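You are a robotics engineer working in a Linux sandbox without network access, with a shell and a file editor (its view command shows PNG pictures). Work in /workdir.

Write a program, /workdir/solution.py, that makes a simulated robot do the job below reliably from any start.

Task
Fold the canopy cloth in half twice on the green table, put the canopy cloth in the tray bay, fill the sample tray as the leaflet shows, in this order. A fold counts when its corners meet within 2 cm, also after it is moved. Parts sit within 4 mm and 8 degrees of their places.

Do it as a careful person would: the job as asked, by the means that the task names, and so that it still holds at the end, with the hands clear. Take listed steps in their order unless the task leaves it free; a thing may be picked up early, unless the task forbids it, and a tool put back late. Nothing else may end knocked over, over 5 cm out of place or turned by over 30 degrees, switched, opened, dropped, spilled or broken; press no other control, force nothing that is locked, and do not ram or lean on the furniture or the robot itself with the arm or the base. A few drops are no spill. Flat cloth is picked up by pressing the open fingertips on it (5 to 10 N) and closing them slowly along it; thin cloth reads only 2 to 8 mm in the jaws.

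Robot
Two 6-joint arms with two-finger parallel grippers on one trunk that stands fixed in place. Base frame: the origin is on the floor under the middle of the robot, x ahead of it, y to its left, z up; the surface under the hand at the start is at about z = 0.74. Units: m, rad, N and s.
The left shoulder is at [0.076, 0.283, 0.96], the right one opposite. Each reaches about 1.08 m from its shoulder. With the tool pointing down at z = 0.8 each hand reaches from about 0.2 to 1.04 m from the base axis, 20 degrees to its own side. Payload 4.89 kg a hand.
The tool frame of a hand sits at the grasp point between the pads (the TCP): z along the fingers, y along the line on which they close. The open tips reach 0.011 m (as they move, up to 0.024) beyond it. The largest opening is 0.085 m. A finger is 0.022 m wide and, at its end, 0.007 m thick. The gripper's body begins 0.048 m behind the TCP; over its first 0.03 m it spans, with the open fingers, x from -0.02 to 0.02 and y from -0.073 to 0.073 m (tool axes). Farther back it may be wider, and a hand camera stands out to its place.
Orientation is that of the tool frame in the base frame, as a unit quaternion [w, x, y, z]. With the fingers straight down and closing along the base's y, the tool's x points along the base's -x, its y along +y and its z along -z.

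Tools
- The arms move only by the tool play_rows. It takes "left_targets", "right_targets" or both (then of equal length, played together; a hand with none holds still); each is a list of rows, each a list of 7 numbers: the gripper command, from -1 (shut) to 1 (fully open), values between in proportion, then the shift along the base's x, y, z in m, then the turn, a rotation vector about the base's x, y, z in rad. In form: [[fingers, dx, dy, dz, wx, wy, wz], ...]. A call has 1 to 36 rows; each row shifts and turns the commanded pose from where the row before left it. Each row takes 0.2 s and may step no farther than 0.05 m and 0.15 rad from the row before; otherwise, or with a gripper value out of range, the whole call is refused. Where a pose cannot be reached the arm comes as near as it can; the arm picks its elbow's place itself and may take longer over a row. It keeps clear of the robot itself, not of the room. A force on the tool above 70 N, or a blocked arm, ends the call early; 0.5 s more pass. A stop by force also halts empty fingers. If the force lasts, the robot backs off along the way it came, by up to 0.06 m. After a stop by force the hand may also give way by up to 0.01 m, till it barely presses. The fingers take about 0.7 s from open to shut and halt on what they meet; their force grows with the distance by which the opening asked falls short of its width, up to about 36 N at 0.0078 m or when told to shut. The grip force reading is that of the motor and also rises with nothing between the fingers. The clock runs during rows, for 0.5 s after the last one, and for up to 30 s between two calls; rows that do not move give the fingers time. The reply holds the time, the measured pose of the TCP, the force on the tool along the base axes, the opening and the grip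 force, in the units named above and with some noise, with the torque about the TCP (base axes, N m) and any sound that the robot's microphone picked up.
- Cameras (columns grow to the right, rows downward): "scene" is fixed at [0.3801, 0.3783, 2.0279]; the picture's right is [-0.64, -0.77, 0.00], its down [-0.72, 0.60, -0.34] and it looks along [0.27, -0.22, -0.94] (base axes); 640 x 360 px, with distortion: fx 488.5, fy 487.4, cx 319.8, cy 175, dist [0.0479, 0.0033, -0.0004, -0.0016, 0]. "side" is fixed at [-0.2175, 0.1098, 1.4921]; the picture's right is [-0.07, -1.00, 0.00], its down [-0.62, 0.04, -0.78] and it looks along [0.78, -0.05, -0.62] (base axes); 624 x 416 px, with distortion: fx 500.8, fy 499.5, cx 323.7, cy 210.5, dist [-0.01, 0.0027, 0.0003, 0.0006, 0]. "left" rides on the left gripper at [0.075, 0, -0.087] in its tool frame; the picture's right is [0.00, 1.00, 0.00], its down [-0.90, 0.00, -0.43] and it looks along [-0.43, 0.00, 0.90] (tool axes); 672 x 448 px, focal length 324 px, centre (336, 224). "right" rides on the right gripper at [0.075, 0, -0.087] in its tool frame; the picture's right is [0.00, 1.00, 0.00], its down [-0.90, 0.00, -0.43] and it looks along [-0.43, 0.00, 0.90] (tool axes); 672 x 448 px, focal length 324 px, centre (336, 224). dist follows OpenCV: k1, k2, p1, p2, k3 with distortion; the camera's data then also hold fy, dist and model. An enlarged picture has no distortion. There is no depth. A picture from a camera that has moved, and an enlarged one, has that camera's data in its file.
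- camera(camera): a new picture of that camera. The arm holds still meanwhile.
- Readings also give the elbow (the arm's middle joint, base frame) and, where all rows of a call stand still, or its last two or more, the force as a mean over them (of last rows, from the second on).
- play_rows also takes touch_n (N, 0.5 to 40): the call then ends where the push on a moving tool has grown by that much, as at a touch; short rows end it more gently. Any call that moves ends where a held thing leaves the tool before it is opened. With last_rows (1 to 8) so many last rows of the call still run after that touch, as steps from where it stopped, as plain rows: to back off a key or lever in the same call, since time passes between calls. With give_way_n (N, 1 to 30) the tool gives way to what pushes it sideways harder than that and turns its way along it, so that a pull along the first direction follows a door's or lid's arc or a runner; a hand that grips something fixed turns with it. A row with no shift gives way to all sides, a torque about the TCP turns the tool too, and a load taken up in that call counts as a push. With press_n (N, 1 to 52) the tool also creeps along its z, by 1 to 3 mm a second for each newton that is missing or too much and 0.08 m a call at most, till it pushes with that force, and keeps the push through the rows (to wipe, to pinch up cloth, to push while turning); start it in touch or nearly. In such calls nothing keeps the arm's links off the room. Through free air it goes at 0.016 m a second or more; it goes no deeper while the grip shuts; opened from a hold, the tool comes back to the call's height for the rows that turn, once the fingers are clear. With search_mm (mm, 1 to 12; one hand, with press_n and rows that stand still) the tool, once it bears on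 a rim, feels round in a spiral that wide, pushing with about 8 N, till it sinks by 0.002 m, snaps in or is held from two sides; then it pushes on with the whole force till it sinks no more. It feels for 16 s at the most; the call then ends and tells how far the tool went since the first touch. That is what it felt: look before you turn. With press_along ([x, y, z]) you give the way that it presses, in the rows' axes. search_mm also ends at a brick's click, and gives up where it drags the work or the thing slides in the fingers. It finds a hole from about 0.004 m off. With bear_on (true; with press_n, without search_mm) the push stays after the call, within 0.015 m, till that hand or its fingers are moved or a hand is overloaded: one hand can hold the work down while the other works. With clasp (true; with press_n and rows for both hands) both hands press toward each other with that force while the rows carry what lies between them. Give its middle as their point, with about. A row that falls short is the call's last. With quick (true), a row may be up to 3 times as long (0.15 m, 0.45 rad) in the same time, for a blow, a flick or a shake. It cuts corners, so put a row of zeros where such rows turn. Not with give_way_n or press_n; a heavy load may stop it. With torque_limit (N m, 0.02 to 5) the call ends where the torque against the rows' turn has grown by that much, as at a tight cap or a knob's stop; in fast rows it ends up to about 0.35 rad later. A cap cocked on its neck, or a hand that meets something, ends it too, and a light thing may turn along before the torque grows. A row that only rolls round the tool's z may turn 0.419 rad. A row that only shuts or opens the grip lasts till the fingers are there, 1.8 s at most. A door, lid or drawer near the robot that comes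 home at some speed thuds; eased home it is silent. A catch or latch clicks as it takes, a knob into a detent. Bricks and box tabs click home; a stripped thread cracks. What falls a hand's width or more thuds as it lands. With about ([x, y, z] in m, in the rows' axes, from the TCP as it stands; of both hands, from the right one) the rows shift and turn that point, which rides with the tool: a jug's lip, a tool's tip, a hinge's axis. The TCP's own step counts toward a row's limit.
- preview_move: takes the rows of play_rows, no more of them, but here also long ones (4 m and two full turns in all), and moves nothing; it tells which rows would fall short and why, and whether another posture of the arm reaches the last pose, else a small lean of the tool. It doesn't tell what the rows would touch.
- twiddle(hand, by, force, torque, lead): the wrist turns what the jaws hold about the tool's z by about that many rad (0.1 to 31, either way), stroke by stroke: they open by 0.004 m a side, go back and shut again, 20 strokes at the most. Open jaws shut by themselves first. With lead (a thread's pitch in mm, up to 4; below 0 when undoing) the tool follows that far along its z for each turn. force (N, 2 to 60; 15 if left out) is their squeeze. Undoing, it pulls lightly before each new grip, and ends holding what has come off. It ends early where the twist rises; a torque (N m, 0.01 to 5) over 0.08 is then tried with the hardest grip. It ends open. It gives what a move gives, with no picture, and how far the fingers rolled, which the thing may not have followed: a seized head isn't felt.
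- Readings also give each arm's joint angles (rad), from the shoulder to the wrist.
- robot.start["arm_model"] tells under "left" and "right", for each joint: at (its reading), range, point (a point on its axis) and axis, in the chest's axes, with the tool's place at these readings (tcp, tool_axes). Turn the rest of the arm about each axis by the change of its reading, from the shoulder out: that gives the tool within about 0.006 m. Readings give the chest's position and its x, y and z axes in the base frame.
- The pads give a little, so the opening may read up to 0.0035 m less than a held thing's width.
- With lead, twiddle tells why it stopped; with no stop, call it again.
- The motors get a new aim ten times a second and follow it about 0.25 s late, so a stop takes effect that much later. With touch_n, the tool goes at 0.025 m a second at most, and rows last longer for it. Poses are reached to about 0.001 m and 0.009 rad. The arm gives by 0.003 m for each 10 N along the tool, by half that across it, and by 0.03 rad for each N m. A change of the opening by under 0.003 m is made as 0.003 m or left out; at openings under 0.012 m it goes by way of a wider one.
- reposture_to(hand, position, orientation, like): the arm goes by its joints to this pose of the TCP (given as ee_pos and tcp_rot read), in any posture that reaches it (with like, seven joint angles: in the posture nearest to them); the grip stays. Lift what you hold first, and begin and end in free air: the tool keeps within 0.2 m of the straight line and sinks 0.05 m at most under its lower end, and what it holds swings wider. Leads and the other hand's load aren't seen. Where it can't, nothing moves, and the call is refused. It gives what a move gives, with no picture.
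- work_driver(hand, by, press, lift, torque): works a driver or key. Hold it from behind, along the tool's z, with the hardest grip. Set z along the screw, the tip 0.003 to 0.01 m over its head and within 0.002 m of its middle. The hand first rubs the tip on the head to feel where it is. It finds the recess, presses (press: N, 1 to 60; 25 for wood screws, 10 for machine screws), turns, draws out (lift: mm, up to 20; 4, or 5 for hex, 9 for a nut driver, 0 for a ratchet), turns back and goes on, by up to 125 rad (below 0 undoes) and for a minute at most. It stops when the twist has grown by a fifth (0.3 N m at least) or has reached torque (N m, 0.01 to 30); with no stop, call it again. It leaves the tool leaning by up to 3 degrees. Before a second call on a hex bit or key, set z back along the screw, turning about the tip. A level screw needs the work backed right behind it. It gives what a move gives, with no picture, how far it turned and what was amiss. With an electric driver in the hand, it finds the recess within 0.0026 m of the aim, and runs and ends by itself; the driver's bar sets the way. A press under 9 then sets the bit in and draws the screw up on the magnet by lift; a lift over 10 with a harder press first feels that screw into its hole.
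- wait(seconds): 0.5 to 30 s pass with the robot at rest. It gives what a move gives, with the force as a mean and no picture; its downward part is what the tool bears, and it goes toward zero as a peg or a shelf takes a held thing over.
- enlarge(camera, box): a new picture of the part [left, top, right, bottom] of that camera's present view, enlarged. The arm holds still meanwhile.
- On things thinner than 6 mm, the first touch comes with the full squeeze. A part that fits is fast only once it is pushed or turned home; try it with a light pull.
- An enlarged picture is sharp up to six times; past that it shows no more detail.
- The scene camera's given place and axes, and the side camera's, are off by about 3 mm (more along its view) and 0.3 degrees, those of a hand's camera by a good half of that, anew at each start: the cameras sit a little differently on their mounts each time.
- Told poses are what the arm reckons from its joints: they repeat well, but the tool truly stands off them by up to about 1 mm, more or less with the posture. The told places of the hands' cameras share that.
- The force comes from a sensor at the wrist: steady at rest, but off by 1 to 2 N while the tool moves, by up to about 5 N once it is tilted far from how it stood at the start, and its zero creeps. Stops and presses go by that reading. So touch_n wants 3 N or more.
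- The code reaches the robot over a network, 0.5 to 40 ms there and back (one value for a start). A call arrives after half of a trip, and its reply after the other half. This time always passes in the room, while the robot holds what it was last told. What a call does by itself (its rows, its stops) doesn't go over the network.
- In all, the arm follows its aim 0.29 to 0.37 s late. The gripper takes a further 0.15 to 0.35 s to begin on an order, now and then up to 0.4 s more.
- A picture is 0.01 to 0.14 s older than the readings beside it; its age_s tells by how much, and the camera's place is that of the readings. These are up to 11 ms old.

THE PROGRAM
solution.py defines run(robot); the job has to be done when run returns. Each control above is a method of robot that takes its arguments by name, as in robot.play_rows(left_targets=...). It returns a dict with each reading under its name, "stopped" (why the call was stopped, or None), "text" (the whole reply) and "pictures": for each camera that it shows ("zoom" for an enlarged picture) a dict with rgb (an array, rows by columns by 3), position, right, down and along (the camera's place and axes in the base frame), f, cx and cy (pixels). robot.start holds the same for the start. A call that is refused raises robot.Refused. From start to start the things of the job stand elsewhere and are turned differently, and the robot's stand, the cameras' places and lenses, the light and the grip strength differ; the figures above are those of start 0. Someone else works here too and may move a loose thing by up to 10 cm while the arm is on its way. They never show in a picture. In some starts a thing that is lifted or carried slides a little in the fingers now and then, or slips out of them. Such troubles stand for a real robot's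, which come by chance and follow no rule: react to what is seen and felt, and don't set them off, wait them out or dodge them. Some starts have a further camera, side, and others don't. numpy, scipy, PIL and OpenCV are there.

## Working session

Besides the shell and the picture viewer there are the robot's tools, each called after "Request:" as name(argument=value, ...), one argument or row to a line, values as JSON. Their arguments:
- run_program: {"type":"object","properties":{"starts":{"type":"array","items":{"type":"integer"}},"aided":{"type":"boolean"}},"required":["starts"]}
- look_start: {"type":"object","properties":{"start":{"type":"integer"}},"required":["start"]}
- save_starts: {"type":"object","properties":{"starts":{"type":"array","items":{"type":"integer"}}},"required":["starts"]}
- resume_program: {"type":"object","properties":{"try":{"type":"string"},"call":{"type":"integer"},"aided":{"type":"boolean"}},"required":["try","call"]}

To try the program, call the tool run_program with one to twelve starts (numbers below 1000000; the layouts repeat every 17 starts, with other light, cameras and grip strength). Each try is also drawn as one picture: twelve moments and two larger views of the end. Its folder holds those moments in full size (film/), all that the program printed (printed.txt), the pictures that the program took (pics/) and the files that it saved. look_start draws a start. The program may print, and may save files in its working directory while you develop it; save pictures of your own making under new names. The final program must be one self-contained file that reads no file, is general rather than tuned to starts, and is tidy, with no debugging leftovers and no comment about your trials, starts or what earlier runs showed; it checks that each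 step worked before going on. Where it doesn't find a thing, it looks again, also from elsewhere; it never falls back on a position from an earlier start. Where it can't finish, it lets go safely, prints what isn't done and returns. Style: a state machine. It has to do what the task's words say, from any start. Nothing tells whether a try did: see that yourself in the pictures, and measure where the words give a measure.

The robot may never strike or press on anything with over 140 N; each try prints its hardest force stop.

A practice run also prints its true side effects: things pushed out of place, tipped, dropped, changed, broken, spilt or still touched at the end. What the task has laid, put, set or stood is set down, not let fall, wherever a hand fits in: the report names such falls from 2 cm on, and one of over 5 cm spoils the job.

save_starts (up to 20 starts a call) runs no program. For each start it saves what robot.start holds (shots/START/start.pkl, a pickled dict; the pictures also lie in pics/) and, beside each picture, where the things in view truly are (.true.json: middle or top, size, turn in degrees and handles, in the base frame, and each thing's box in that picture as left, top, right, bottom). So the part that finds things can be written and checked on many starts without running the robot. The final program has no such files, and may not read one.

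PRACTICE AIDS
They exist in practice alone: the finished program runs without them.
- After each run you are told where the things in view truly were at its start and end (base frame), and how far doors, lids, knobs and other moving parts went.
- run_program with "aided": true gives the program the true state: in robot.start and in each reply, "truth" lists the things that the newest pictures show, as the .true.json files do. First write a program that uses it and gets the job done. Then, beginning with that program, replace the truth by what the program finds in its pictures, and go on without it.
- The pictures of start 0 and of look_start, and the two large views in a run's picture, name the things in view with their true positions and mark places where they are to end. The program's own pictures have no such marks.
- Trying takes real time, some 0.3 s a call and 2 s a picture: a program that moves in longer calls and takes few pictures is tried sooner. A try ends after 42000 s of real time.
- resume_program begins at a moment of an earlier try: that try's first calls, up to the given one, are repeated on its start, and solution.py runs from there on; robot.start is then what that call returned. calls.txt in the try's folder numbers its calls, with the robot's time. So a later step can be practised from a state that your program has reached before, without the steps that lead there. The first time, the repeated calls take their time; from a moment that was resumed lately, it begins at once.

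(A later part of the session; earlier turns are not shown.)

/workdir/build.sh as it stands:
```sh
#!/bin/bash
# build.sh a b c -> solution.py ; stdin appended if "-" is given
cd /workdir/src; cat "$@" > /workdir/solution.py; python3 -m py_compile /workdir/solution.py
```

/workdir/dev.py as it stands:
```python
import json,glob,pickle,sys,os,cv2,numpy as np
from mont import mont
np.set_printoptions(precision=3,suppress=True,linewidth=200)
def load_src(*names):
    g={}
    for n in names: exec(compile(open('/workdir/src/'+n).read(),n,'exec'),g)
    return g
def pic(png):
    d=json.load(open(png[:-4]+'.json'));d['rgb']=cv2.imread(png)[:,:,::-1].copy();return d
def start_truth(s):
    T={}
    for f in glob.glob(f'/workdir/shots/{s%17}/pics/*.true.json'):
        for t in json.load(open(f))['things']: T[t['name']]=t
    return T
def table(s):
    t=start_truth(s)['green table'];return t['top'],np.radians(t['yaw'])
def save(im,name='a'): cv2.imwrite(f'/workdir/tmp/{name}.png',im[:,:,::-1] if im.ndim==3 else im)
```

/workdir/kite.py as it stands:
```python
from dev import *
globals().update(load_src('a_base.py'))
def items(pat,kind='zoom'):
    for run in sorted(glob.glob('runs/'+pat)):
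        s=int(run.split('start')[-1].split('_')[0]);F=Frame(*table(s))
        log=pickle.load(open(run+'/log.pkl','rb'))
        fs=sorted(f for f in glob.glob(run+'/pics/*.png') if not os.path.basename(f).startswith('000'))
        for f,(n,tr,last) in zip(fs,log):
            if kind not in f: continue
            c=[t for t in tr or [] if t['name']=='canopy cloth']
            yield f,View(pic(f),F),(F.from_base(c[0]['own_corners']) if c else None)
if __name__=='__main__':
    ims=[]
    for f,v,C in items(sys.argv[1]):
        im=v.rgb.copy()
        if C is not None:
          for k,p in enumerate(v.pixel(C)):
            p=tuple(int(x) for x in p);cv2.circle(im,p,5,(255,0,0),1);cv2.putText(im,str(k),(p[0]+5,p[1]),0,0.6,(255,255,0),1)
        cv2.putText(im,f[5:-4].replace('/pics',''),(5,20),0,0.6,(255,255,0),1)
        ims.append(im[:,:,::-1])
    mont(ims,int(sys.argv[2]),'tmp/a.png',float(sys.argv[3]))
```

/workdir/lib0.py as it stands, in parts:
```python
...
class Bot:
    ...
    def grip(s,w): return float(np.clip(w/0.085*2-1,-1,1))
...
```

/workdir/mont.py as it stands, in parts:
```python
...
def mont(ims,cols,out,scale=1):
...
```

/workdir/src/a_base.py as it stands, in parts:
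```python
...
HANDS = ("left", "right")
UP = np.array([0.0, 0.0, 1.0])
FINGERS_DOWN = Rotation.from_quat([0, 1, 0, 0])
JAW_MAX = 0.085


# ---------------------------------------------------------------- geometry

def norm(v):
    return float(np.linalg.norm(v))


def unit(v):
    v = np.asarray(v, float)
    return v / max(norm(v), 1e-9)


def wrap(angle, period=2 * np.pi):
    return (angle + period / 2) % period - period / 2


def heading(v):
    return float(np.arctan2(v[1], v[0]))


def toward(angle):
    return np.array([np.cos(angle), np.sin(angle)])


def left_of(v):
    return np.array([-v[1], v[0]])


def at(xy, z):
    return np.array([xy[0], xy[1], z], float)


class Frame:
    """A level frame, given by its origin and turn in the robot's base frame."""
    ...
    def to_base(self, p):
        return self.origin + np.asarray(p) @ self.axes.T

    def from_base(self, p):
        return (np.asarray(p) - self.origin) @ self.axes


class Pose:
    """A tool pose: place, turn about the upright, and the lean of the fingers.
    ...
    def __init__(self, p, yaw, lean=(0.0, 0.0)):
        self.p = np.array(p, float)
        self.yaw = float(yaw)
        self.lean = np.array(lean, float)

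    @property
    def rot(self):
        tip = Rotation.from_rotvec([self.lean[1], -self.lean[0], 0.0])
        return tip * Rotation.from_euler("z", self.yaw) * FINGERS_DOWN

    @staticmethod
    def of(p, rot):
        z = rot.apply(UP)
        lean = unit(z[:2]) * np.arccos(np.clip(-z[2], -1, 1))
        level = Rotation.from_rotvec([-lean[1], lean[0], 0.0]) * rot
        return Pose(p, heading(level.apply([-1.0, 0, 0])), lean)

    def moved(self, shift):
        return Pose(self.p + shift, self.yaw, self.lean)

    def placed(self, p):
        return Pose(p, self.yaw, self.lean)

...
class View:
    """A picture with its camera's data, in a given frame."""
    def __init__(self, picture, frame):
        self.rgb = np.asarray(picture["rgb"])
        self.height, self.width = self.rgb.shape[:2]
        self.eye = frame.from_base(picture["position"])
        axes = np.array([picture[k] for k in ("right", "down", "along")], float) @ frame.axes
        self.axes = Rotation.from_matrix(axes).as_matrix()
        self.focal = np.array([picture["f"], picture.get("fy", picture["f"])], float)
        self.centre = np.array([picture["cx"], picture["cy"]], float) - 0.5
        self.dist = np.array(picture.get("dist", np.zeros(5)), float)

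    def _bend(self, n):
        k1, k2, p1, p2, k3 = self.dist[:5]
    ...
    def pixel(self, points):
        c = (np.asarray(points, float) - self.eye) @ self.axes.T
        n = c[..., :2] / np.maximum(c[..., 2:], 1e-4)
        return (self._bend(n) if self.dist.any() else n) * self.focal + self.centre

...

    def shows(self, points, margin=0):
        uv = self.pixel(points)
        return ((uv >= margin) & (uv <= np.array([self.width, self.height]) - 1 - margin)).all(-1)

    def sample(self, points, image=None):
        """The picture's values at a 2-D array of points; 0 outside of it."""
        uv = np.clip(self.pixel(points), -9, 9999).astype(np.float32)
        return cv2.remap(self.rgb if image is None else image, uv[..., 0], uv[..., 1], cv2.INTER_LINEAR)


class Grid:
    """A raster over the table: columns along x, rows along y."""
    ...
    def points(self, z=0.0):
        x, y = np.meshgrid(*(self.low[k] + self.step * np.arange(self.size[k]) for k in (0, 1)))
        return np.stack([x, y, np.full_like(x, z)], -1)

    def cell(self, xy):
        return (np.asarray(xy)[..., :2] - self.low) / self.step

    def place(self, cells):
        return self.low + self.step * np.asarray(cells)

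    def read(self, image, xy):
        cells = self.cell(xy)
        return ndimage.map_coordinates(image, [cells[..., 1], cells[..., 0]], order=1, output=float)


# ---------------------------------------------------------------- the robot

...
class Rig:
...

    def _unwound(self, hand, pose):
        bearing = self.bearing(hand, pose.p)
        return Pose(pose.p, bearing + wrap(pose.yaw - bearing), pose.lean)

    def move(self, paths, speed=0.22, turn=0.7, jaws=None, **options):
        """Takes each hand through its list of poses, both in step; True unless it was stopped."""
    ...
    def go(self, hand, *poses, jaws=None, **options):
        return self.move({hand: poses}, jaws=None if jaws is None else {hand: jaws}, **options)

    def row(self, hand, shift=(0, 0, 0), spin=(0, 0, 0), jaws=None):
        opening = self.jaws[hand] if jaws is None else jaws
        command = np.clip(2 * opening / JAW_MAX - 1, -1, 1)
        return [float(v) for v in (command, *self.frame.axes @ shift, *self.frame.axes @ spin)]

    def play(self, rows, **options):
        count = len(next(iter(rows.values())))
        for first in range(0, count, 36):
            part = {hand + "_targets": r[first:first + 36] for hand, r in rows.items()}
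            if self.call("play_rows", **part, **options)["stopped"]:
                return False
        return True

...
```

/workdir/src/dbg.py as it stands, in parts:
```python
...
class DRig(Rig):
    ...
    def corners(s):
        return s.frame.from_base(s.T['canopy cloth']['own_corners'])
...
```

View /workdir/tmp/a.png

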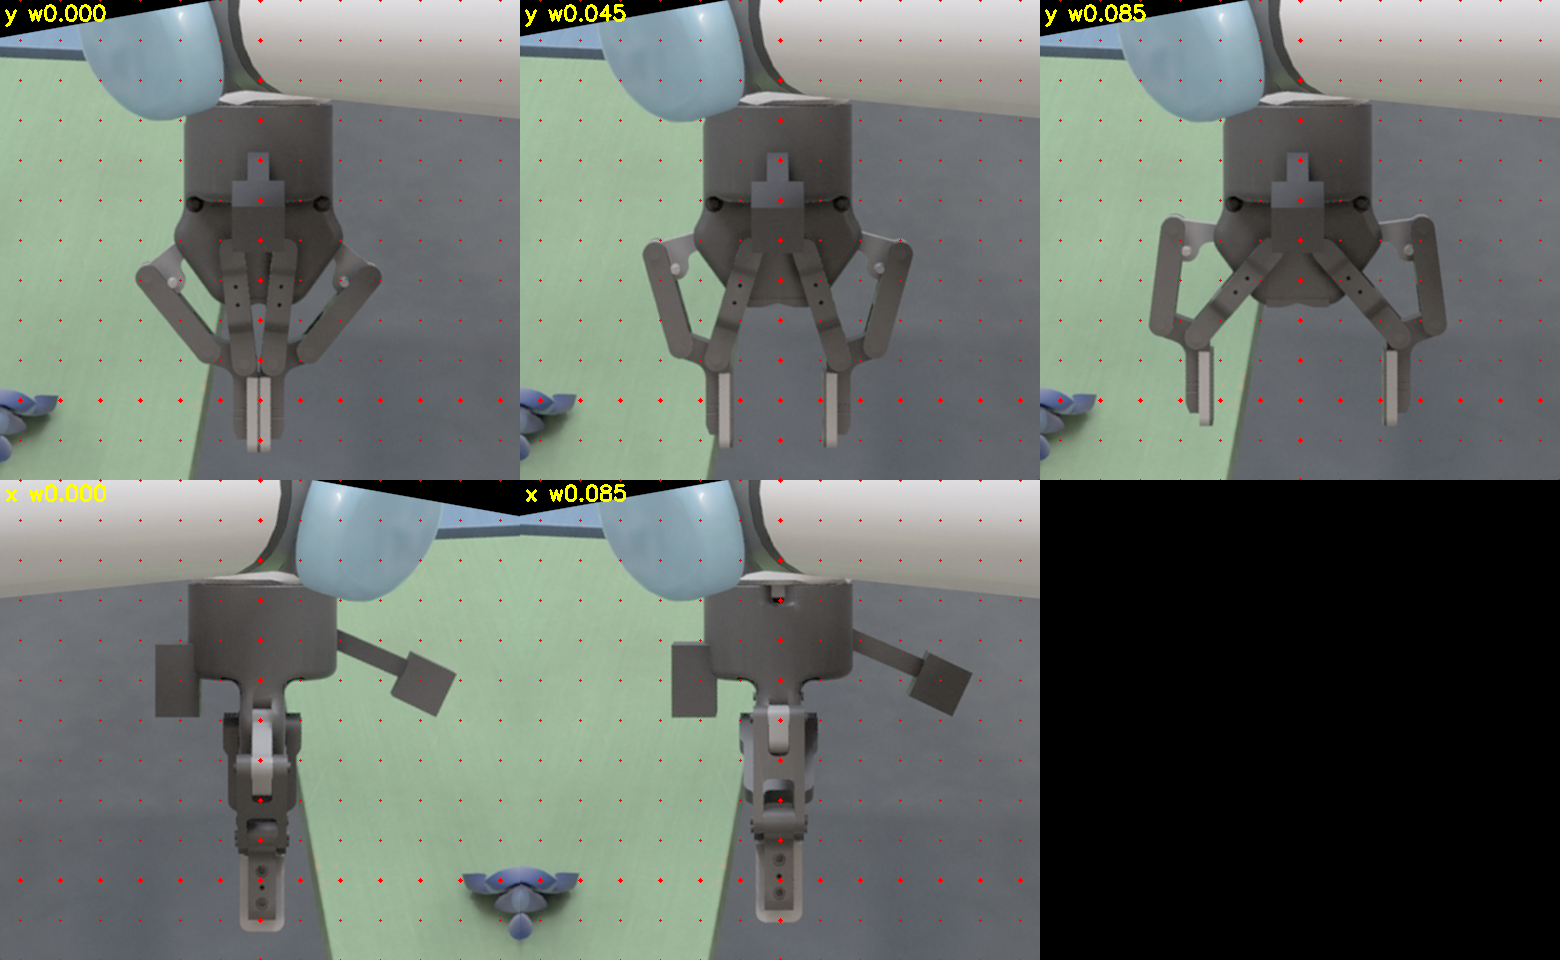

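```bash
cd /workdir
cat > tmp/t1.py <<'EOF'
import sys;sys.path.insert(0,'/workdir')
from kite import *
F=Frame(*table(13))
s=pickle.load(open('shots/13/start.pkl','rb'));m=s['arm_model']['right']
def fk(q):
    P=np.array(m['point']+[m['tcp']],float);A=np.array(m['axis'],float)
    for i in range(7):
        if not A[i].any(): continue
        R=Rotation.from_rotvec(A[i]*(q[i]-m['at'][i]));P[i+1:]=R.apply(P[i+1:]-P[i])+P[i];A[i+1:]=R.apply(A[i+1:])
    return F.from_base(P+s['chest position'])
print(fk([0.25, 1.044, 0.0, 1.494, 3.428, 1.768, -1.415]))
fs=sorted(glob.glob('runs/015_start13/pics/*right.png'))[1:]
ims=[]
for f in fs[:4]:
    v=View(pic(f),F);g=Grid([0.105,-0.32],[0.345,0.08],0.0005)
    im=v.sample(g.points(0.024))[...,::-1].copy()
    for x in np.arange(0.125,0.34,0.025):
        for y in np.arange(-0.318,0.08,0.025): cv2.circle(im,tuple(int(round(c)) for c in g.cell([x,y])),1,(0,0,255),-1)
    ims.append(im[::-1].copy())
mont(ims,4,'tmp/a.png',0.9)
EOF
python3 tmp/t1.py
```

```text
[[ 0.53  -0.88   0.22 ]
 [ 0.396 -0.914  0.22 ]
 [ 0.396 -0.914  0.22 ]
 [ 0.432 -0.526  0.434]
 [ 0.377 -0.31   0.111]
 [ 0.254 -0.342  0.111]
 [ 0.239 -0.202  0.127]
 [ 0.239 -0.09   0.039]]
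```

View /workdir/tmp/a.png

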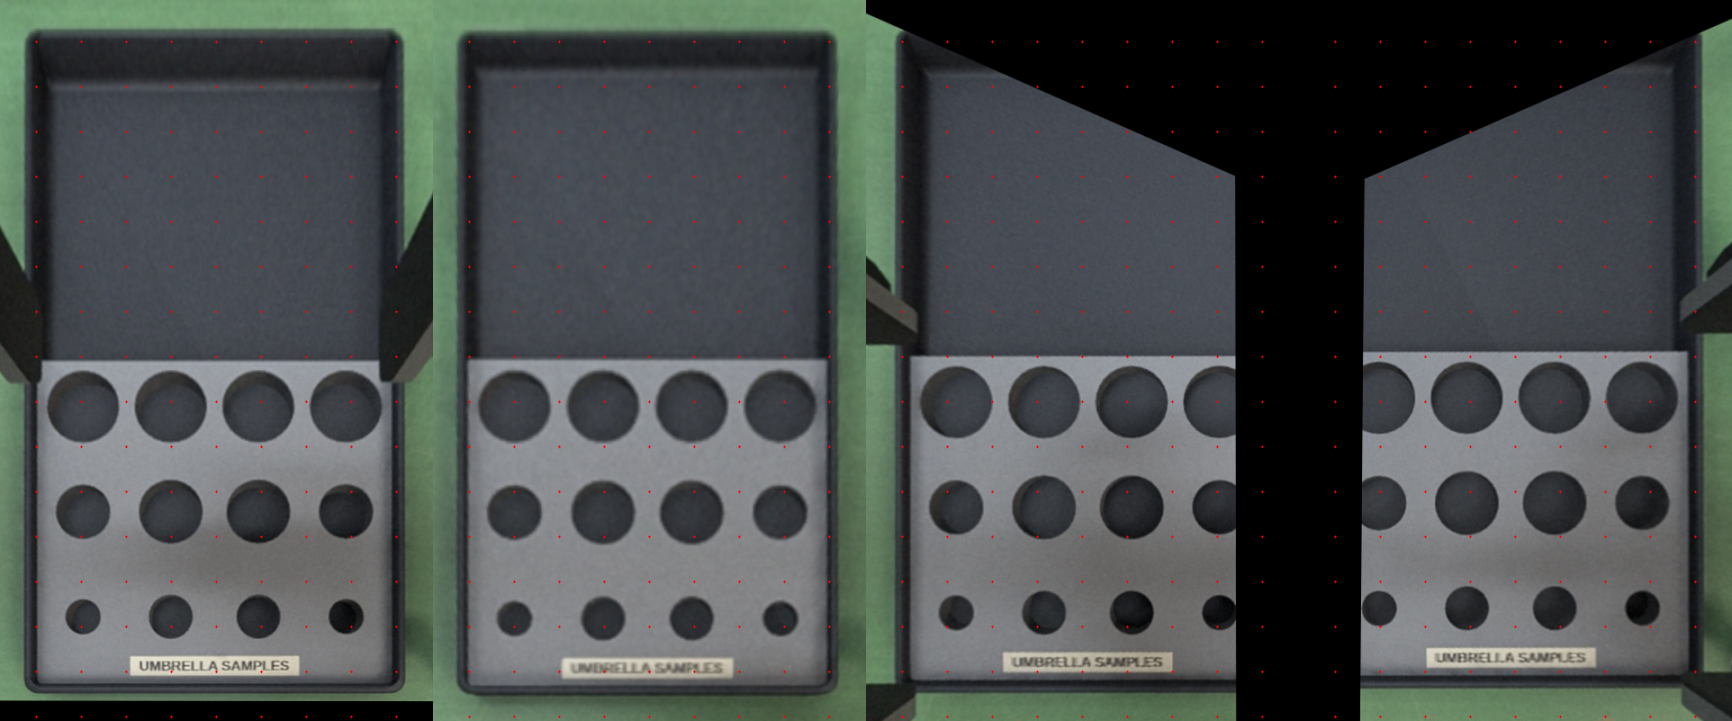

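```bash
cd /workdir && cat > tmp/t1.py <<'EOF'
import sys;sys.path.insert(0,'/workdir')
from kite import *
F=Frame(*table(13))
fs=sorted(glob.glob('runs/015_start13/pics/*right.png'))[1:]
X=0.225+np.array([-1.5,-.5,.5,1.5])*0.05;Y=[-0.145,-0.205,-0.265];D=[[41]*4,[31,37,37,31],[20,25,25,20]]
for z in (0.016,0.018,0.020):
  print(z)
  for f in fs:
    v=View(pic(f),F);out=[]
    for r in range(3):
      for k in range(4):
        c=np.array([X[k],Y[r]]);R=D[r][k]/2000
        ok=True
        for it in range(3):
            a=np.linspace(0,2*np.pi,72,endpoint=False);t=np.arange(-0.006,0.006,0.0001) if it==0 else np.arange(-0.002,0.002,0.0001)
            P=np.zeros((72,len(t),3));P[...,2]=z;P[...,0]=c[0]+np.cos(a)[:,None]*(R+t);P[...,1]=c[1]+np.sin(a)[:,None]*(R+t)
            if not v.shows(P).all(): ok=False;break
            I=v.sample(P,v.rgb.astype(np.float32).mean(2));G=ndimage.gaussian_filter1d(I,4,axis=1,order=1)
            rr=R+t[G.argmax(1)];pts=c+np.c_[np.cos(a),np.sin(a)]*rr[:,None]
            s=optimize.least_squares(lambda q:(np.linalg.norm(pts-q[:2],axis=1)-q[2])*1000,[*c,R],loss='cauchy',f_scale=0.3).x;c=s[:2];R=s[2]
        out.append([c[0]*1000-225,c[1]*1000+118,R*2000] if ok else [np.nan]*3)
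    o=np.array(out).reshape(3,4,3)
    print(f[-14:],'x',np.nanmean(o[...,0],0).round(1),'y',np.nanmean(o[...,1],1).round(1),'d',np.nanmean(o[0,:,2]).round(1),o[1,:2,2].round(1),o[2,:2,2].round(1))
EOF
python3 tmp/t1.py 2>/dev/null
```

```text
0.016
/027_right.png x [-76.9 -26.4  24.2  74.7] y [ -22.8  -83.3 -143.9] d 41.3 [31.1 36.6] [20.2 25.2]
/030_right.png x [-76.6 -26.3  24.   74.3] y [ -23.6  -83.8 -144.1] d 40.8 [30.8 36.1] [19.7 24.7]
/032_right.png x [-74.6 -24.   26.5   nan] y [ -23.1  -83.7 -144.5] d 41.4 [31.1 36.6] [20.  25.1]
/035_right.png x [  nan -26.1  24.5  75.1] y [ -20.5  -81.1 -141.8] d 41.4 [ nan 36.6] [ nan 25.1]
/037_right.png x [-77.  -26.5  24.1  74.8] y [-23.6   nan   nan] d 41.5 [nan nan] [nan nan]
0.018
/027_right.png x [-76.2 -26.1  23.9  74. ] y [ -24.  -84. -144.] d 40.9 [30.9 36.3] [20. 25.]
/030_right.png x [-76.2 -26.2  23.9  73.9] y [ -24.6  -84.5 -144.5] d 40.6 [30.6 35.9] [19.6 24.6]
/032_right.png x [-73.4 -23.3  26.7   nan] y [ -23.6  -83.7 -143.9] d 41.0 [30.8 36.3] [19.8 24.9]
/035_right.png x [  nan -26.3  23.8  73.9] y [ -21.1  -81.1 -141.3] d 41.0 [ nan 36.3] [ nan 24.9]
/037_right.png x [-76.2 -26.2  23.9  74. ] y [-24.1   nan   nan] d 41.0 [nan nan] [nan nan]
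0.02
/027_right.png x [-75.5 -25.9  23.7  73.4] y [ -25.2  -84.6 -144.1] d 40.5 [30.6 35.9] [19.8 24.7]
/030_right.png x [-75.8 -26.   23.7  73.5] y [ -25.6  -85.1 -144.8] d 40.3 [30.5 35.7] [19.4 24.5]
/032_right.png x [-72.3 -22.7  27.    nan] y [ -24.1  -83.7 -143.3] d 40.7 [30.6 36. ] [19.6 24.7]
/035_right.png x [  nan -26.5  23.1  72.8] y [ -21.6  -81.2 -140.8] d 40.6 [ nan 35.9] [ nan 24.7]
/037_right.png x [-75.4 -25.9  23.6  73.2] y [-24.7   nan   nan] d 40.6 [nan nan] [nan nan]
```

```bash
cd /workdir
python3 - <<'EOF'
s=open('/workdir/src/a_base.py').read()
a=s.index('# ---------------------------------------------------------------- the robot')
b=s.index('    def _unwound(self')
new='''class Block:
    """Something in the way: an upright prism over a rectangle with round corners."""

    def __init__(self, centre, size, top, yaw=0.0, radius=0.0):
        self.centre, self.half = np.array(centre[:2], float), np.array(size, float) / 2
        self.top, self.radius = top, radius
        self.axes = np.array([toward(yaw), left_of(toward(yaw))])

    def beside(self, points):
        out = np.abs((points[..., :2] - self.centre) @ self.axes.T) - self.half
        return np.linalg.norm(np.maximum(out, 0), axis=-1) + np.minimum(out.max(-1), 0) - self.radius

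    def gap(self, points):
        beside, above = self.beside(points), points[..., 2] - self.top
        return np.hypot(np.maximum(beside, 0), np.maximum(above, 0)) + np.minimum(np.maximum(beside, above), 0)


# ---------------------------------------------------------------- the robot

def finger_length(opening):
    """How far the fingertips reach beyond the TCP."""
    return float(np.interp(opening, [0, 0.045, 0.065, JAW_MAX], [0.0235, 0.0225, 0.019, 0.012]))


def hand_outline(opening):
    """Points on the outside of the fingers, and of the rest of the hand, in tool axes."""
    def skin(profile):
        rings = np.vstack([np.linspace(a, b, 5) for a, b in zip(profile, profile[1:])])
        return np.vstack([rings * [x, y, 1] for x in (-1, 0, 1) for y in (-1, 1)])

    half, tip = opening / 2, finger_length(opening)
    knuckle = 0.061 + 0.1 * opening, -0.061 - 0.29 * opening
    fingers = skin([(0.011, half, tip - 0.037), (0.011, half, tip), (0.011, half + 0.007, tip),
                    (0.008, half + 0.013, tip - 0.006), (0.008, half + 0.013, tip - 0.036)])
    body = skin([(0.014, half + 0.014, tip - 0.038), (0.014, half + 0.031, tip - 0.045),
                 (0.014, *knuckle), (0.037, 0.03, -0.1), (0.037, 0.03, -0.15)])
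    camera = [(x, y, z) for x, z in ((0.088, -0.082), (0.066, -0.092), (0.097, -0.103), (-0.052, -0.082))
              for y in (-0.013, 0.013)]
    return fingers, np.vstack([body, camera])


class Arm:
    """What one arm can reach, from the robot's own model of it."""

    THICK = 0.07

    def __init__(self, start, hand):
        model = start["arm_model"][hand]
        point = np.array(model["point"]) + start["chest position"]
        tcp = np.array(model["tcp"]) + start["chest position"]
        across = np.array(model["axis"][1])
        self.root = at(point[0], point[1][2])
        self.upper = norm(np.cross(point[3] - point[1], across))
        self.fore = norm(np.cross(point[4] - point[3], across))
        self.offset = float((point[5] - point[0]) @ across)
        self.wrist = float((point[6] - point[5]) @ np.cross(across, UP))
        self.tool = norm(np.cross(tcp - point[5], model["axis"][5]))

    def posture(self, p, axes):
        """The share of its length that the arm stretches, the wrist's roll, and points along the arm."""
        x, _, z = axes.T
        head = p - self.tool * z
        bearing = self.bearing(head)
        ahead = at(toward(bearing), 0)
        outward = unit(np.cross(z, np.cross(UP, ahead)))
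        wrist = head - self.wrist * outward
        far, high = (wrist - self.root) @ ahead, wrist[2] - self.root[2]
        span = np.hypot(far, high)
        rise = np.arctan2(high, far) + np.arccos(np.clip(
            (self.upper ** 2 + span ** 2 - self.fore ** 2) / (2 * self.upper * span), -1, 1))
        elbow = self.root + self.upper * (np.cos(rise) * ahead + np.sin(rise) * UP)
        end = self.root + far * ahead + high * UP
        spine = np.vstack([np.linspace(elbow, end, 6), (end + wrist) / 2, wrist, wrist - 0.03 * outward, head])
        roll = np.arctan2(np.cross(-x, outward) @ z, -x @ outward)
        return float(span / (self.upper + self.fore)), float(roll), spine

    def bearing(self, p):
        w = p - self.root
        return heading(w) - float(np.arcsin(np.clip(self.offset / max(norm(w[:2]), 1e-6), -1, 1)))


class Rig:
    """Moves and pictures, in the frame of the work place."""

    STRETCH = 0.985
    ROLL = 2.9

    def __init__(self, robot):
        self.robot = robot
        self.last = robot.start
        self.arms = {hand: Arm(robot.start, hand) for hand in HANDS}
        self.jaws = {hand: JAW_MAX for hand in HANDS}
        self.frame = Frame([0, 0, 0], 0)
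        self.blocks = {}

    def call(self, control, **arguments):
        reply = getattr(self.robot, control)(**arguments)
        if "left_ee_pos" in reply:
            self.last = reply
        return reply

    def view(self, camera):
        return View(self.call("camera", camera=camera)["pictures"][camera], self.frame)

    def zoom(self, camera, box):
        reply = self.call("enlarge", camera=camera, box=[int(round(v)) for v in box])
        return View(reply["pictures"]["zoom"], self.frame)

    def wait(self, seconds):
        self.call("wait", seconds=seconds)

    def width(self, hand):
        return self.last[hand + "_width"]

    def force(self, hand):
        return np.array(self.last[hand + "_contact_force"]) @ self.frame.axes

    def pose(self, hand):
        w, x, y, z = self.last[hand + "_tcp_rot"]
        rot = Rotation.from_euler("z", -self.frame.yaw) * Rotation.from_quat([x, y, z, w])
        return Pose.of(self.frame.from_base(self.last[hand + "_ee_pos"]), rot)

    def tip(self, hand):
        pose = self.pose(hand)
        return pose.p + finger_length(self.width(hand)) * pose.axes[:, 2]

    def posture(self, hand, pose):
        stretch, roll, spine = self.arms[hand].posture(self.frame.to_base(pose.p), self.frame.axes @ pose.axes)
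        return stretch, roll, self.frame.from_base(spine)

    def bearing(self, hand, p):
        """The yaw at which the hand at p has its camera toward the arm."""
        return self.arms[hand].bearing(self.frame.to_base(p)) - self.frame.yaw

    def reaches(self, hand, pose):
        stretch, roll, _ = self.posture(hand, pose)
        return stretch <= self.STRETCH and abs(roll) <= self.ROLL

    def room(self, hand, pose, opening=0.0, without=()):
        """The least gap between the hand or its arm and the known things; fingers may touch the table."""
        fingers, body = (pose.p + points @ pose.axes.T for points in hand_outline(opening))
        spine = self.posture(hand, pose)[2]
        gaps = [1.0]
        for name, block in self.blocks.items():
            if name not in without:
                gaps += [block.gap(body).min(), block.gap(spine).min() - Arm.THICK]
                if name != "table":
                    gaps.append(block.gap(fingers).min())
        return float(min(gaps))

    def tipped(self, hand, tip, yaw, lean=(0.0, 0.0), way=None, opening=0.0, most=1.1):
        """The pose with the fingertips at tip that leans no farther along way than the reach needs, or None."""
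        way = toward(self.bearing(hand, tip)) if way is None else way
        for more in np.arange(0.0, most, 0.04):
            pose = Pose(tip, yaw, np.asarray(lean) + more * way)
            pose = pose.moved(-finger_length(opening) * pose.axes[:, 2])
            if self.reaches(hand, pose):
                return pose
        return None

'''
s=s[:a].rstrip()+'\n\n\n'+new+s[b:]
s=s.replace('''        self.lean = np.array(lean, float)

    @property
    def rot(self):
        tip = Rotation.from_rotvec([self.lean[1], -self.lean[0], 0.0])
        return tip * Rotation.from_euler("z", self.yaw) * FINGERS_DOWN
''','''        self.lean = np.array(lean, float)
        tilt = Rotation.from_rotvec([self.lean[1], -self.lean[0], 0.0])
        self.rot = tilt * Rotation.from_rotvec(self.yaw * UP) * FINGERS_DOWN
        self.axes = self.rot.as_matrix()
''')
s=s.replace('''    def placed(self, p):
''','''    def backed(self, distance):
        return self.moved(-distance * self.axes[:, 2])

    def placed(self, p):
''')
open('/workdir/src/a_base.py','w').write(s)
EOF
cat > src/c_sheet.py <<'EOF'


# ---------------------------------------------------------------- seeing the cloth

SIDE = 0.28
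STRIPE_INSETS = (0.0215, 0.0345)
STRIPE_WIDTH = 0.012


class Tip:
    """A point of the cloth's outline, its two edges, and how like one of its own corners it looks."""

    def __init__(self, xy, edges, likeness):
        self.xy, self.edges, self.likeness = xy, edges, likeness
        self.inward = unit(edges[0] + edges[1])
        self.angle = float(np.arccos(np.clip(edges[0] @ edges[1], -1, 1)))


class Sheet:
    """The cloth as one picture shows it, mapped onto the table."""

    def __init__(self, view, centre, reach, height=0.004, hidden=None):
        self.grid = Grid(np.asarray(centre[:2]) - reach, np.asarray(centre[:2]) + reach, 0.001)
        points = self.grid.points(height)
        self.rgb = view.sample(points)
        self.seen = view.shows(points, 2) & (True if hidden is None else ~hidden(points))
        red, green, blue = np.log(cv2.GaussianBlur(self.rgb.astype(np.float32), (0, 0), 1.0) + 4).transpose(2, 0, 1)
        self.stripes = green - blue + 1.5 * (green - red)
        self.mask = self._cut_out(blue - green, blue - red)
        self.area = self.mask.sum() * self.grid.step ** 2
        self.found = self.area > 0.001
        if self.found:
            rows, columns = np.nonzero(self.mask)
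            self.middle = self.grid.place([columns.mean(), rows.mean()])
            self.whole = not (ndimage.binary_dilation(self.mask, iterations=3) & ~self.seen).any()
            self.outline = self._trace()

    def _cut_out(self, blueness, depth):
        table = self.seen & (blueness < np.percentile(blueness[self.seen], 10) + 0.08)
        blueness, depth = blueness - np.median(blueness[table]), depth - np.median(depth[table])
        sure = self.seen & (blueness > 0.55) & (depth > 0.5)
        likely = (self.seen & (blueness > 0.4) & (depth > 0.22)).astype(np.uint8)
        labels, count = ndimage.label(cv2.morphologyEx(likely, cv2.MORPH_OPEN, np.ones((3, 3), np.uint8)))
        votes = np.bincount(labels[sure], minlength=count + 1)
        votes[0] = 0
        if votes.max() < 200:
            return np.zeros_like(sure)
        return ndimage.binary_fill_holes(labels == votes.argmax())

    def _trace(self):
        """The outline, counter-clockwise, a point to each millimetre."""
        contours, _ = cv2.findContours(self.mask.astype(np.uint8), cv2.RETR_EXTERNAL, cv2.CHAIN_APPROX_NONE)
        line = max(contours, key=len)
        line = line[::1 if cv2.contourArea(line, oriented=True) > 0 else -1, 0].astype(float)
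        line = ndimage.gaussian_filter1d(line, 1.0, axis=0, mode="wrap")
        along = np.concatenate([[0], np.cumsum(np.linalg.norm(np.diff(line, axis=0), axis=1))])
        marks = np.arange(0, along[-1], 1.0)
        return self.grid.place(np.stack([np.interp(marks, along, line[:, k]) for k in (0, 1)], -1))

    def covers(self, xy):
        return self.grid.read(self.mask.astype(np.float32), xy)

    def tips(self):
        line = self.outline
        back, on = np.roll(line, 18, 0) - line, np.roll(line, -18, 0) - line
        angle = np.arctan2(on[:, 0] * back[:, 1] - on[:, 1] * back[:, 0], (on * back).sum(1)) % (2 * np.pi)
        sharpest = (angle == ndimage.minimum_filter1d(angle, 31, mode="wrap")) & (angle < 2.35)
        clear = ndimage.binary_erosion(self.seen, iterations=6).astype(np.float32)
        tips = []
        for k in np.nonzero(sharpest & (self.grid.read(clear, line) > 0.5))[0]:
            edges = [unit(line[(k + sense * 30) % len(line)] - line[(k + sense * 4) % len(line)]) for sense in (1, -1)]
            xy = line[k] - 0.001 * unit(edges[0] + edges[1])
            tips.append(Tip(xy, edges, self._corner_likeness(xy, edges)))
        return tips

    def _corner_likeness(self, xy, edges):
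        """At its own corners, the cloth's first stripes cross at set distances from both edges."""
        steps = np.arange(0.004, 0.047, 0.002)
        patch = xy + steps[:, None, None] * edges[0] + steps[None, :, None] * edges[1]
        inside = self.covers(patch) > 0.5
        if inside.mean() < 0.7:
            return 0.0
        seen = self.grid.read(self.stripes, patch)[inside]
        seen = unit(seen - seen.mean())
        insets = np.arange(0.014, 0.04, 0.0015)
        trust = np.exp(-0.5 * (np.abs(insets[:, None] + 0.001 - STRIPE_INSETS).min(1) / 0.007) ** 2)
        bands = np.clip((STRIPE_WIDTH / 2 - np.abs(steps - insets[:, None])) / 0.005 + 0.5, 0, 1)
        drawn = np.maximum(bands[:, None, :, None], bands[None, :, None, :])[:, :, inside]
        drawn = drawn - drawn.mean(-1, keepdims=True)
        match = drawn @ seen / (np.linalg.norm(drawn, axis=-1) + 1e-9)
        square = np.exp(-0.5 * (np.arcsin(np.clip(edges[0] @ edges[1], -1, 1)) / 0.45) ** 2)
        return float(max((match * trust * trust[:, None]).max(), 0) * square)
EOF
cat > vis.py <<'EOF'
from kite import *
G=load_src('a_base.py','c_sheet.py');globals().update(G)
def draw(sh,C=None,label=''):
    im=sh.rgb[...,::-1].copy();g=sh.grid
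    P=lambda p:tuple(int(round(x)) for x in g.cell(p))
    T=[]
    if sh.found:
        cv2.polylines(im,[g.cell(sh.outline).round().astype(np.int32)],True,(255,255,255),1)
        T=sh.tips()
        for t in T:
            for e in t.edges: cv2.line(im,P(t.xy),P(t.xy+0.025*e),(0,255,255),1)
    if C is not None:
        for p in C: cv2.circle(im,P(p),4,(0,0,255),-1)
    im=im[::-1].copy()
    for t in T:
        x,y=P(t.xy-0.015*t.inward);cv2.putText(im,'%d'%(t.likeness*100),(x-10,im.shape[0]-y+5),0,0.6,(0,0,0) if t.likeness<.5 else (0,0,255),2)
    cv2.putText(im,label+' %.2f'%(sh.area/.28**2),(5,18),0,0.6,(255,255,0),2)
    return im
if __name__=='__main__':
    ims=[]
    for f,v,C in items(sys.argv[1]):
        sh=Sheet(v,C.mean(0),0.22);ims.append(draw(sh,C,f[9:-9].replace('/pics','')))
    mont(ims,int(sys.argv[2]),'tmp/a.png',float(sys.argv[3]))
EOF
rm -f tmp/a.png; time python3 vis.py '007*' 6 0.65
```

```text
real	0m1.765s
user	0m1.421s
sys	0m0.300s
```

View /workdir/tmp/a.png

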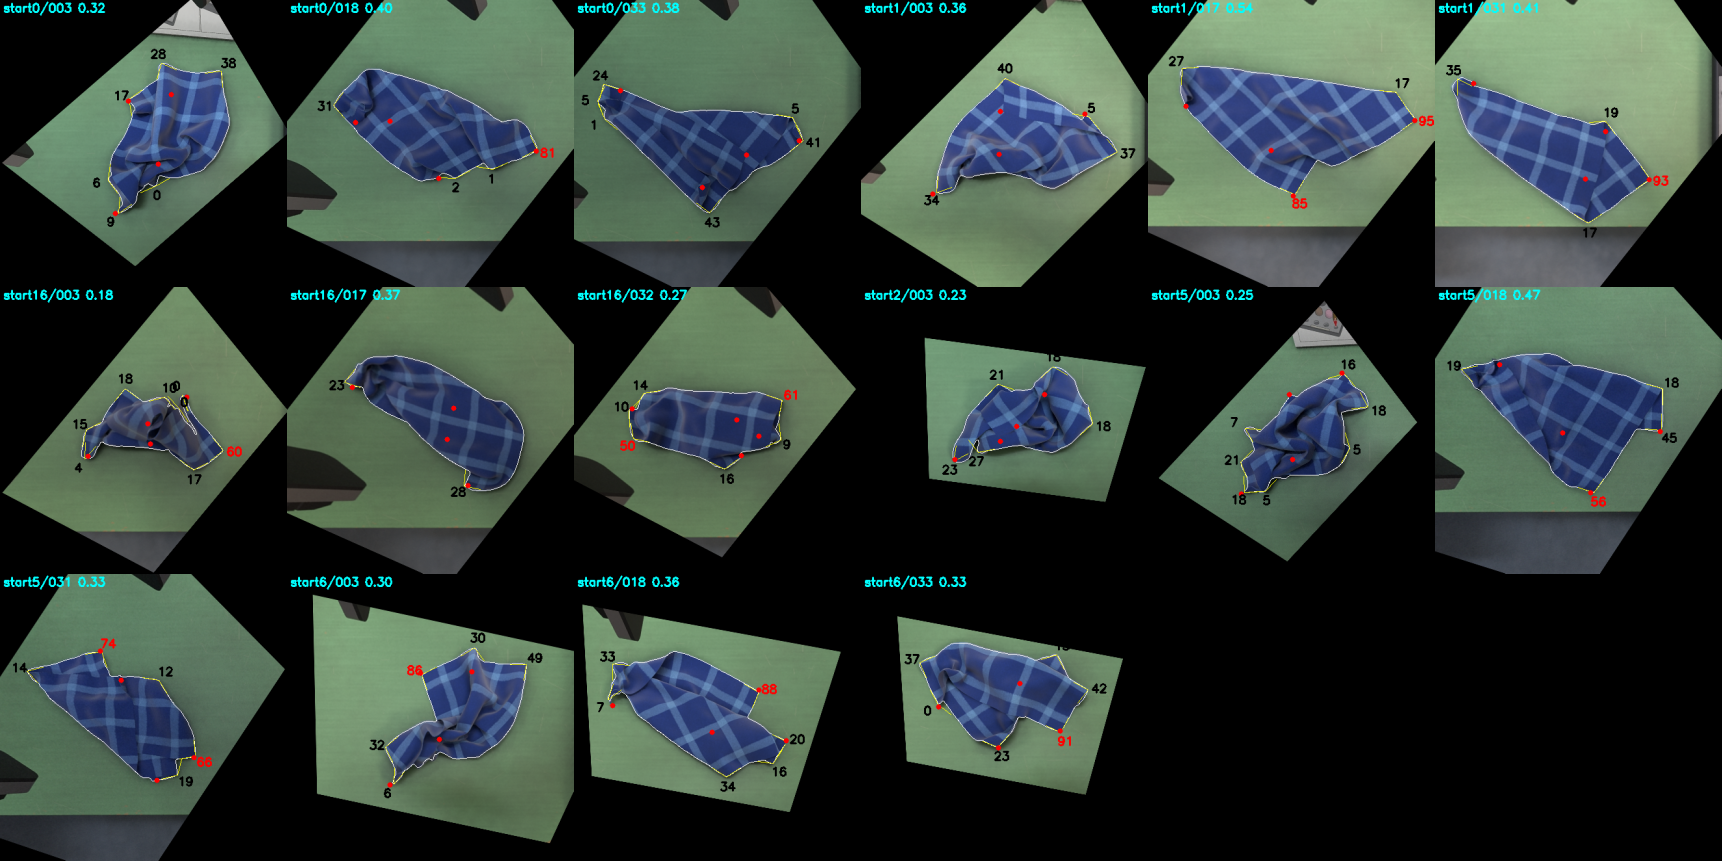

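```bash
cd /workdir && python3 - <<'EOF'
s=open('/workdir/src/a_base.py').read()
s=s.replace('''JAW_MAX = 0.085
''','''JAW_MAX = 0.085
LENS = np.array([0.075, 0.0, -0.087])
SIGHT = np.array([-0.18, 0.0, 0.984])
''')
s=s.replace('''def at(xy, z):''','''def turned(v, angle):
    return np.asarray(v) @ np.array([toward(angle), left_of(toward(angle))])


def at(xy, z):''')
s=s.replace('''    def shows(self, points, margin=0):
        uv = self.pixel(points)
        return ((uv >= margin) & (uv <= np.array([self.width, self.height]) - 1 - margin)).all(-1)
''','''    def shows(self, points):
        uv = np.round(np.clip(self.pixel(points), 0, [self.width - 1, self.height - 1])).astype(int)
        return self.free[uv[..., 1], uv[..., 0]] > 0

    def hide(self, points):
        """Marks what lies behind the hull of these points as not seen."""
        points = points[(points - self.eye) @ self.axes[2] > 0.01]
        if len(points) > 2:
            hull = cv2.convexHull(np.clip(self.pixel(points), -9999, 9999).astype(np.int32))
            cv2.fillConvexPoly(self.free, hull, 0)
            cv2.polylines(self.free, [hull], True, 0, int(self.focal[0] / 30))
''')
s=s.replace('''        self.dist = np.array(picture.get("dist", np.zeros(5)), float)
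''','''        self.dist = np.array(picture.get("dist", np.zeros(5)), float)
        self.free = np.pad(np.ones((self.height - 4, self.width - 4), np.uint8), 2)
''')
a=s.index('    def view(self, camera):');b=s.index('    def wait(self')
s=s[:a]+'''    def view(self, camera, box=None):
        """A new picture, or that part of it enlarged."""
        if box is None:
            picture = self.call("camera", camera=camera)["pictures"][camera]
        else:
            picture = self.call("enlarge", camera=camera, box=[int(round(v)) for v in box])["pictures"]["zoom"]
        view = View(picture, self.frame)
        if camera in HANDS:
            pose = self.pose(camera)
            fingers, body = hand_outline(self.width(camera))
            for part in (fingers, body[body[:, 0] < 0.02]):
                for side in (-1, 1):
                    view.hide(pose.p + part[part[:, 1] * side >= 0] @ pose.axes.T)
        return view

'''+s[b:]
s=s.replace('''    def _unwound(self''','''    def facing(self, hand, target, distance, yaw=None):
        """The steepest pose from which the hand's camera has the target in the free part of its picture."""
        way = self.bearing(hand, target)
        for lean in np.arange(0.0, 1.1, 0.05):
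            pose = Pose(target, way if yaw is None else yaw, lean * toward(way))
            pose = pose.moved(-pose.axes @ (LENS + distance * SIGHT))
            if self.reaches(hand, pose):
                break
        return pose

    def _unwound(self''')
open('/workdir/src/a_base.py','w').write(s)
s=open('/workdir/src/c_sheet.py').read()
s=s.replace("height=0.004, hidden=None","height=0.004").replace("view.shows(points, 2) & (True if hidden is None else ~hidden(points))","view.shows(points)")
open('/workdir/src/c_sheet.py','w').write(s)
EOF
cat > src/d_cloth.py <<'EOF'


# ---------------------------------------------------------------- handling the cloth

PINCH = 0.036
OUTWARD = {"left": -1.0, "right": 1.0}


class Grip:
    """Where one hand pinches: its pose on the table, and the way to the finger that is to stay still."""

    def __init__(self, pose, xy, steady, cost=0.0):
        self.pose, self.xy, self.steady, self.cost = pose, xy, steady, cost


class ClothHands:
    """The ways in which the hands take, move and lay the cloth."""

    def __init__(self, rig):
        self.rig = rig

    def level(self, hand, xy, yaw, opening=PINCH, z=0.0):
        """The pose with both fingertips at height z over xy, leaning only about the line of the jaws, or None."""
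        rig = self.rig
        way = toward(yaw) * np.sign(np.cos(yaw - rig.bearing(hand, at(xy, 0))))
        pose = rig.tipped(hand, at(xy, z + 0.004), yaw, way=way, opening=opening, most=0.85)
        if pose is None:
            return None
        lean = norm(pose.lean)
        pose = pose.moved(at(way * min(lean, 0.3) * 0.012, 0.009 * np.sin(lean) - 0.004))
        return pose if rig.room(hand, pose, opening) > 0.003 else None

    def hover(self, hand, pose, height):
        """The pose over the given one, leaning more if the reach asks for it."""
        tip = pose.p + finger_length(0.0) * pose.axes[:, 2] + height * UP
        return self.rig.tipped(hand, tip, pose.yaw, pose.lean) or pose.backed(height)

    def touch_down(self, poses):
        """Lowers each hand from just over its pose till it touches."""
        for hand, pose in poses.items():
            self.rig.go(hand, pose.moved(-0.008 * UP), touch_n=4)

    def work_jaws(self, grips, start, end, force):
        """Shuts or opens the fingers slowly while they press on the cloth."""
        rig = self.rig
        openings = [start, *np.linspace(start, end, 7), end]
        rows = {hand: [rig.row(hand, at(grip.steady * (before - after) / 2, 0), jaws=after)
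                       for before, after in zip(openings, openings[1:])] for hand, grip in grips.items()}
        for hand in grips:
            rig.play({hand: rows[hand]}, press_n=force, press_along=[0.0, 0.0, -1.0])
            rig.jaws[hand] = end

    def pinch(self, grips, force=7):
        """Pinches the cloth up and lifts it a little; True if every hand holds it."""
        rig = self.rig
        rig.move({hand: [grip.pose.moved(0.04 * UP), grip.pose.moved(0.014 * UP)] for hand, grip in grips.items()},
                 jaws={hand: PINCH for hand in grips}, speed=0.15)
        self.touch_down({hand: grip.pose for hand, grip in grips.items()})
        self.work_jaws(grips, PINCH, 0.0, force)
        rig.move({hand: [rig.pose(hand).moved(0.02 * UP)] for hand in grips}, speed=0.1)
        return all(self.holds(hand) for hand in grips)

    def holds(self, hand):
        return self.rig.width(hand) > 0.0006

    def slide(self, hand, spot, yaw, opening, track):
        """Presses the open fingertips on the cloth and takes it along a track of (xy, turn)."""
        rig = self.rig
        poses = [self.level(hand, xy, yaw + turn, opening) for xy, turn in [(spot, 0.0)] + track]
        rig.go(hand, self.hover(hand, poses[0], 0.1), poses[0].moved(0.03 * UP), jaws=opening)
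        rig.go(hand, poses[0].moved(-0.008 * UP), touch_n=3)
        lift = rig.pose(hand).p - poses[0].p
        rig.go(hand, *[pose.moved(lift[2] * UP) for pose in poses[1:]], speed=0.07, turn=0.6,
               press_n=3, press_along=[0.0, 0.0, -1.0])
        rig.go(hand, self.hover(hand, rig.pose(hand), 0.1))
EOF
cat > src/dbg.py <<'EOF'

import pickle, os
np.set_printoptions(precision=3, suppress=True, linewidth=200)
def start_no():
    return int(os.getcwd().split('start')[-1].split('_')[0].split('/')[0])
class DRig(Rig):
    def __init__(s, robot):
        Rig.__init__(s, robot); s.T = {}; s.n = 0; s.log = []; s.notes = open('notes.txt', 'w')
        for t in robot.start.get('truth') or []: s.T[t['name']] = t
        for h in HANDS: s.jaws[h] = s.width(h)
    def truth_frame(s):
        if 'green table' not in s.T or 'sample tray' not in s.T: s.call('camera', camera='scene')
        tb = s.T['green table']; s.frame = Frame(tb['top'], np.radians(tb['yaw']))
        s.blocks = {'table': Block((0, 0), (1.18, 0.66), 0.0), 'tray': Block((0.225, -0.118), (0.212, 0.37), 0.024),
                    'parts': Block((0.47, 0.0), (0.26, 0.66), 0.08), 'leaflet': Block((0.11, 0.22), (0.46, 0.22), 0.2)}
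    def note(s, *a):
        print(s.n, round(s.last['time']), *a, file=s.notes, flush=True)
    def call(s, c, **k):
        r = Rig.call(s, c, **k); s.n += 1
        for t in r.get('truth') or []: s.T[t['name']] = t
        if r.get('pictures'): s.log.append((s.n, r.get('truth'), {k: v for k, v in s.last.items() if k not in ('pictures', 'text', 'truth', 'arm_model')})); pickle.dump(s.log, open('log.pkl', 'wb'))
        if c == 'play_rows':
            s.note(' '.join('%s %s F%s w%.1f' % (h[0], (s.tip(h) * 1000).round(), s.force(h).round(), s.width(h) * 1000) for h in HANDS if h + '_targets' in k), [x for x in k if 'targets' not in x])
            for l in r['text'].split('\n'):
                if not l.startswith(('time', 'left_', 'right_', 'chest', 'left joints', 'right joints')) and 'as much as was asked' not in l: s.note('  !', l[:170])
        return r
    def corners(s):
        return s.frame.from_base(s.T['canopy cloth']['own_corners'])
    def cloth(s):
        c = s.T['canopy cloth']
        return '%s %s %s' % ((s.corners() * 1000).round().astype(int).tolist(), c['lies_open'], round(c['top_z'] - .74, 3))
    def snap(s, sh, tag):
        s.note('SNAP', tag, s.cloth() if 'canopy cloth' in s.T else '')
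        pickle.dump((sh.__dict__ | {'grid': sh.grid.__dict__, 'stripes': sh.stripes.astype(np.float16)}, s.corners() if 'canopy cloth' in s.T else None), open('snap_%03d_%s.pkl' % (s.n, tag), 'wb'))
EOF
cat > snaps.py <<'EOF'
from vis import *
def load(f):
    d,C=pickle.load(open(f,'rb'));sh=Sheet.__new__(Sheet);sh.__dict__=d;g=Grid.__new__(Grid);g.__dict__=d['grid'];sh.grid=g;sh.stripes=sh.stripes.astype(np.float32)
    return sh,C
if __name__=='__main__':
    os.system('rm -f tmp/a.png')
    cols=int(sys.argv[3]);ims=[]
    for run in sorted(glob.glob('runs/'+sys.argv[1])):
        fs=sorted(f for t in sys.argv[2].split(',') for f in glob.glob(run+'/snap_*'+t+'*.pkl'))
        if len(sys.argv)>5: fs=eval('fs['+sys.argv[5]+']')
        for f in fs:
            sh,C=load(f);im=draw(sh,C,run.split('start')[-1]+' '+f.split('snap_')[-1][:-4]);ims.append(cv2.resize(im,(500,500)))
        while len(ims)%cols and len(sys.argv)<=6: ims.append(np.zeros((500,500,3),np.uint8))
    mont(ims,cols,'tmp/a.png',float(sys.argv[4]))
EOF
./build.sh a_base.py c_sheet.py d_cloth.py dbg.py - <<'EOF'
def look(rig,xy,tag):
    rig.go('left',rig.facing('left',at(xy,0),0.6),jaws=JAW_MAX)
    sh=Sheet(rig.view('left',(121,0,551,287)),xy,0.25);rig.snap(sh,tag);return sh
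def run(robot):
    rig=DRig(robot);rig.truth_frame();H=ClothHands(rig)
    rig.go('right',rig.tipped('right',[0.35,-0.37,0.28],2.0))
    sh=look(rig,[-0.06,-0.13],'look')
    c=sh.middle;mid=np.array([-0.1,-0.12])
    H.slide('left',c,0.0,0.08,[(mid,0.3)]+[(mid,a) for a in np.linspace(0.6,np.pi-0.3,6)]+[(np.array([-0.06,-0.16]),np.pi)])
    sh=look(rig,[-0.06,-0.16],'slid')
    T=sorted(sh.tips(),key=lambda t:-t.xy[1])[:2];T.sort(key=lambda t:t.xy[0])
    grips={}
    for h,t in zip(HANDS,T):
        e,f=sorted(t.edges,key=lambda e:-abs(e[0]))
        if h=='left': e,f=f,e
        xy=t.xy+0.027*e+0.013*f
        yaw=heading(e)+np.pi/2;b=rig.bearing(h,at(xy,0));yaw=b+wrap(yaw-b,np.pi)
        grips[h]=Grip(H.level(h,xy,yaw),xy,e);print(h,xy,yaw,grips[h].pose.lean)
    rig.move({h:[H.hover(h,g.pose,0.12)] for h,g in grips.items()})
    print(H.pinch(grips))
    yaws={h:np.pi/2*round(g.pose.yaw/(np.pi/2)) for h,g in grips.items()}
    def line(pts,xs,**k):
        return rig.move({h:[rig.tipped(h,[xs[h],y,z],yaws[h]) for y,z in pts] for h in HANDS},**k)
    xs={h:rig.tip(h)[0] for h in HANDS};xs['left']+=0.02
    line([(-0.12,0.2),(-0.3,0.32),(-0.41,0.3)],xs)
    rig.go('left',rig.pose('left').moved([-0.15,0,0]),touch_n=5)
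    xs={h:rig.tip(h)[0] for h in HANDS};xs['left']+=0.002;print(xs)
    line([(-0.40,0.1)],xs);rig.view('side')
    line([(-0.3,0.06),(-0.12,0.04)],xs,speed=0.12)
    ends={h:H.level(h,[xs[h],-0.035-0.014*(h=='left')],yaws[h],0.0) for h in HANDS}
    rig.move({h:[ends[h].moved([0,0.006,0.025]),ends[h].moved([0,0,0.008])] for h in HANDS},speed=0.08)
    H.touch_down(ends)
    G={'left':Grip(None,None,np.array([0,-1.0])),'right':Grip(None,None,np.array([-1.0,0]))}
    H.work_jaws(G,0.0,0.045,4)
    rig.move({h:[H.hover(h,rig.pose(h),0.1)] for h in HANDS})
    rig.go('right',rig.tipped('right',[0.35,-0.37,0.28],2.0))
    sh=look(rig,[-0.06,-0.16],'laid')
EOF
```

```text
(no output)
```

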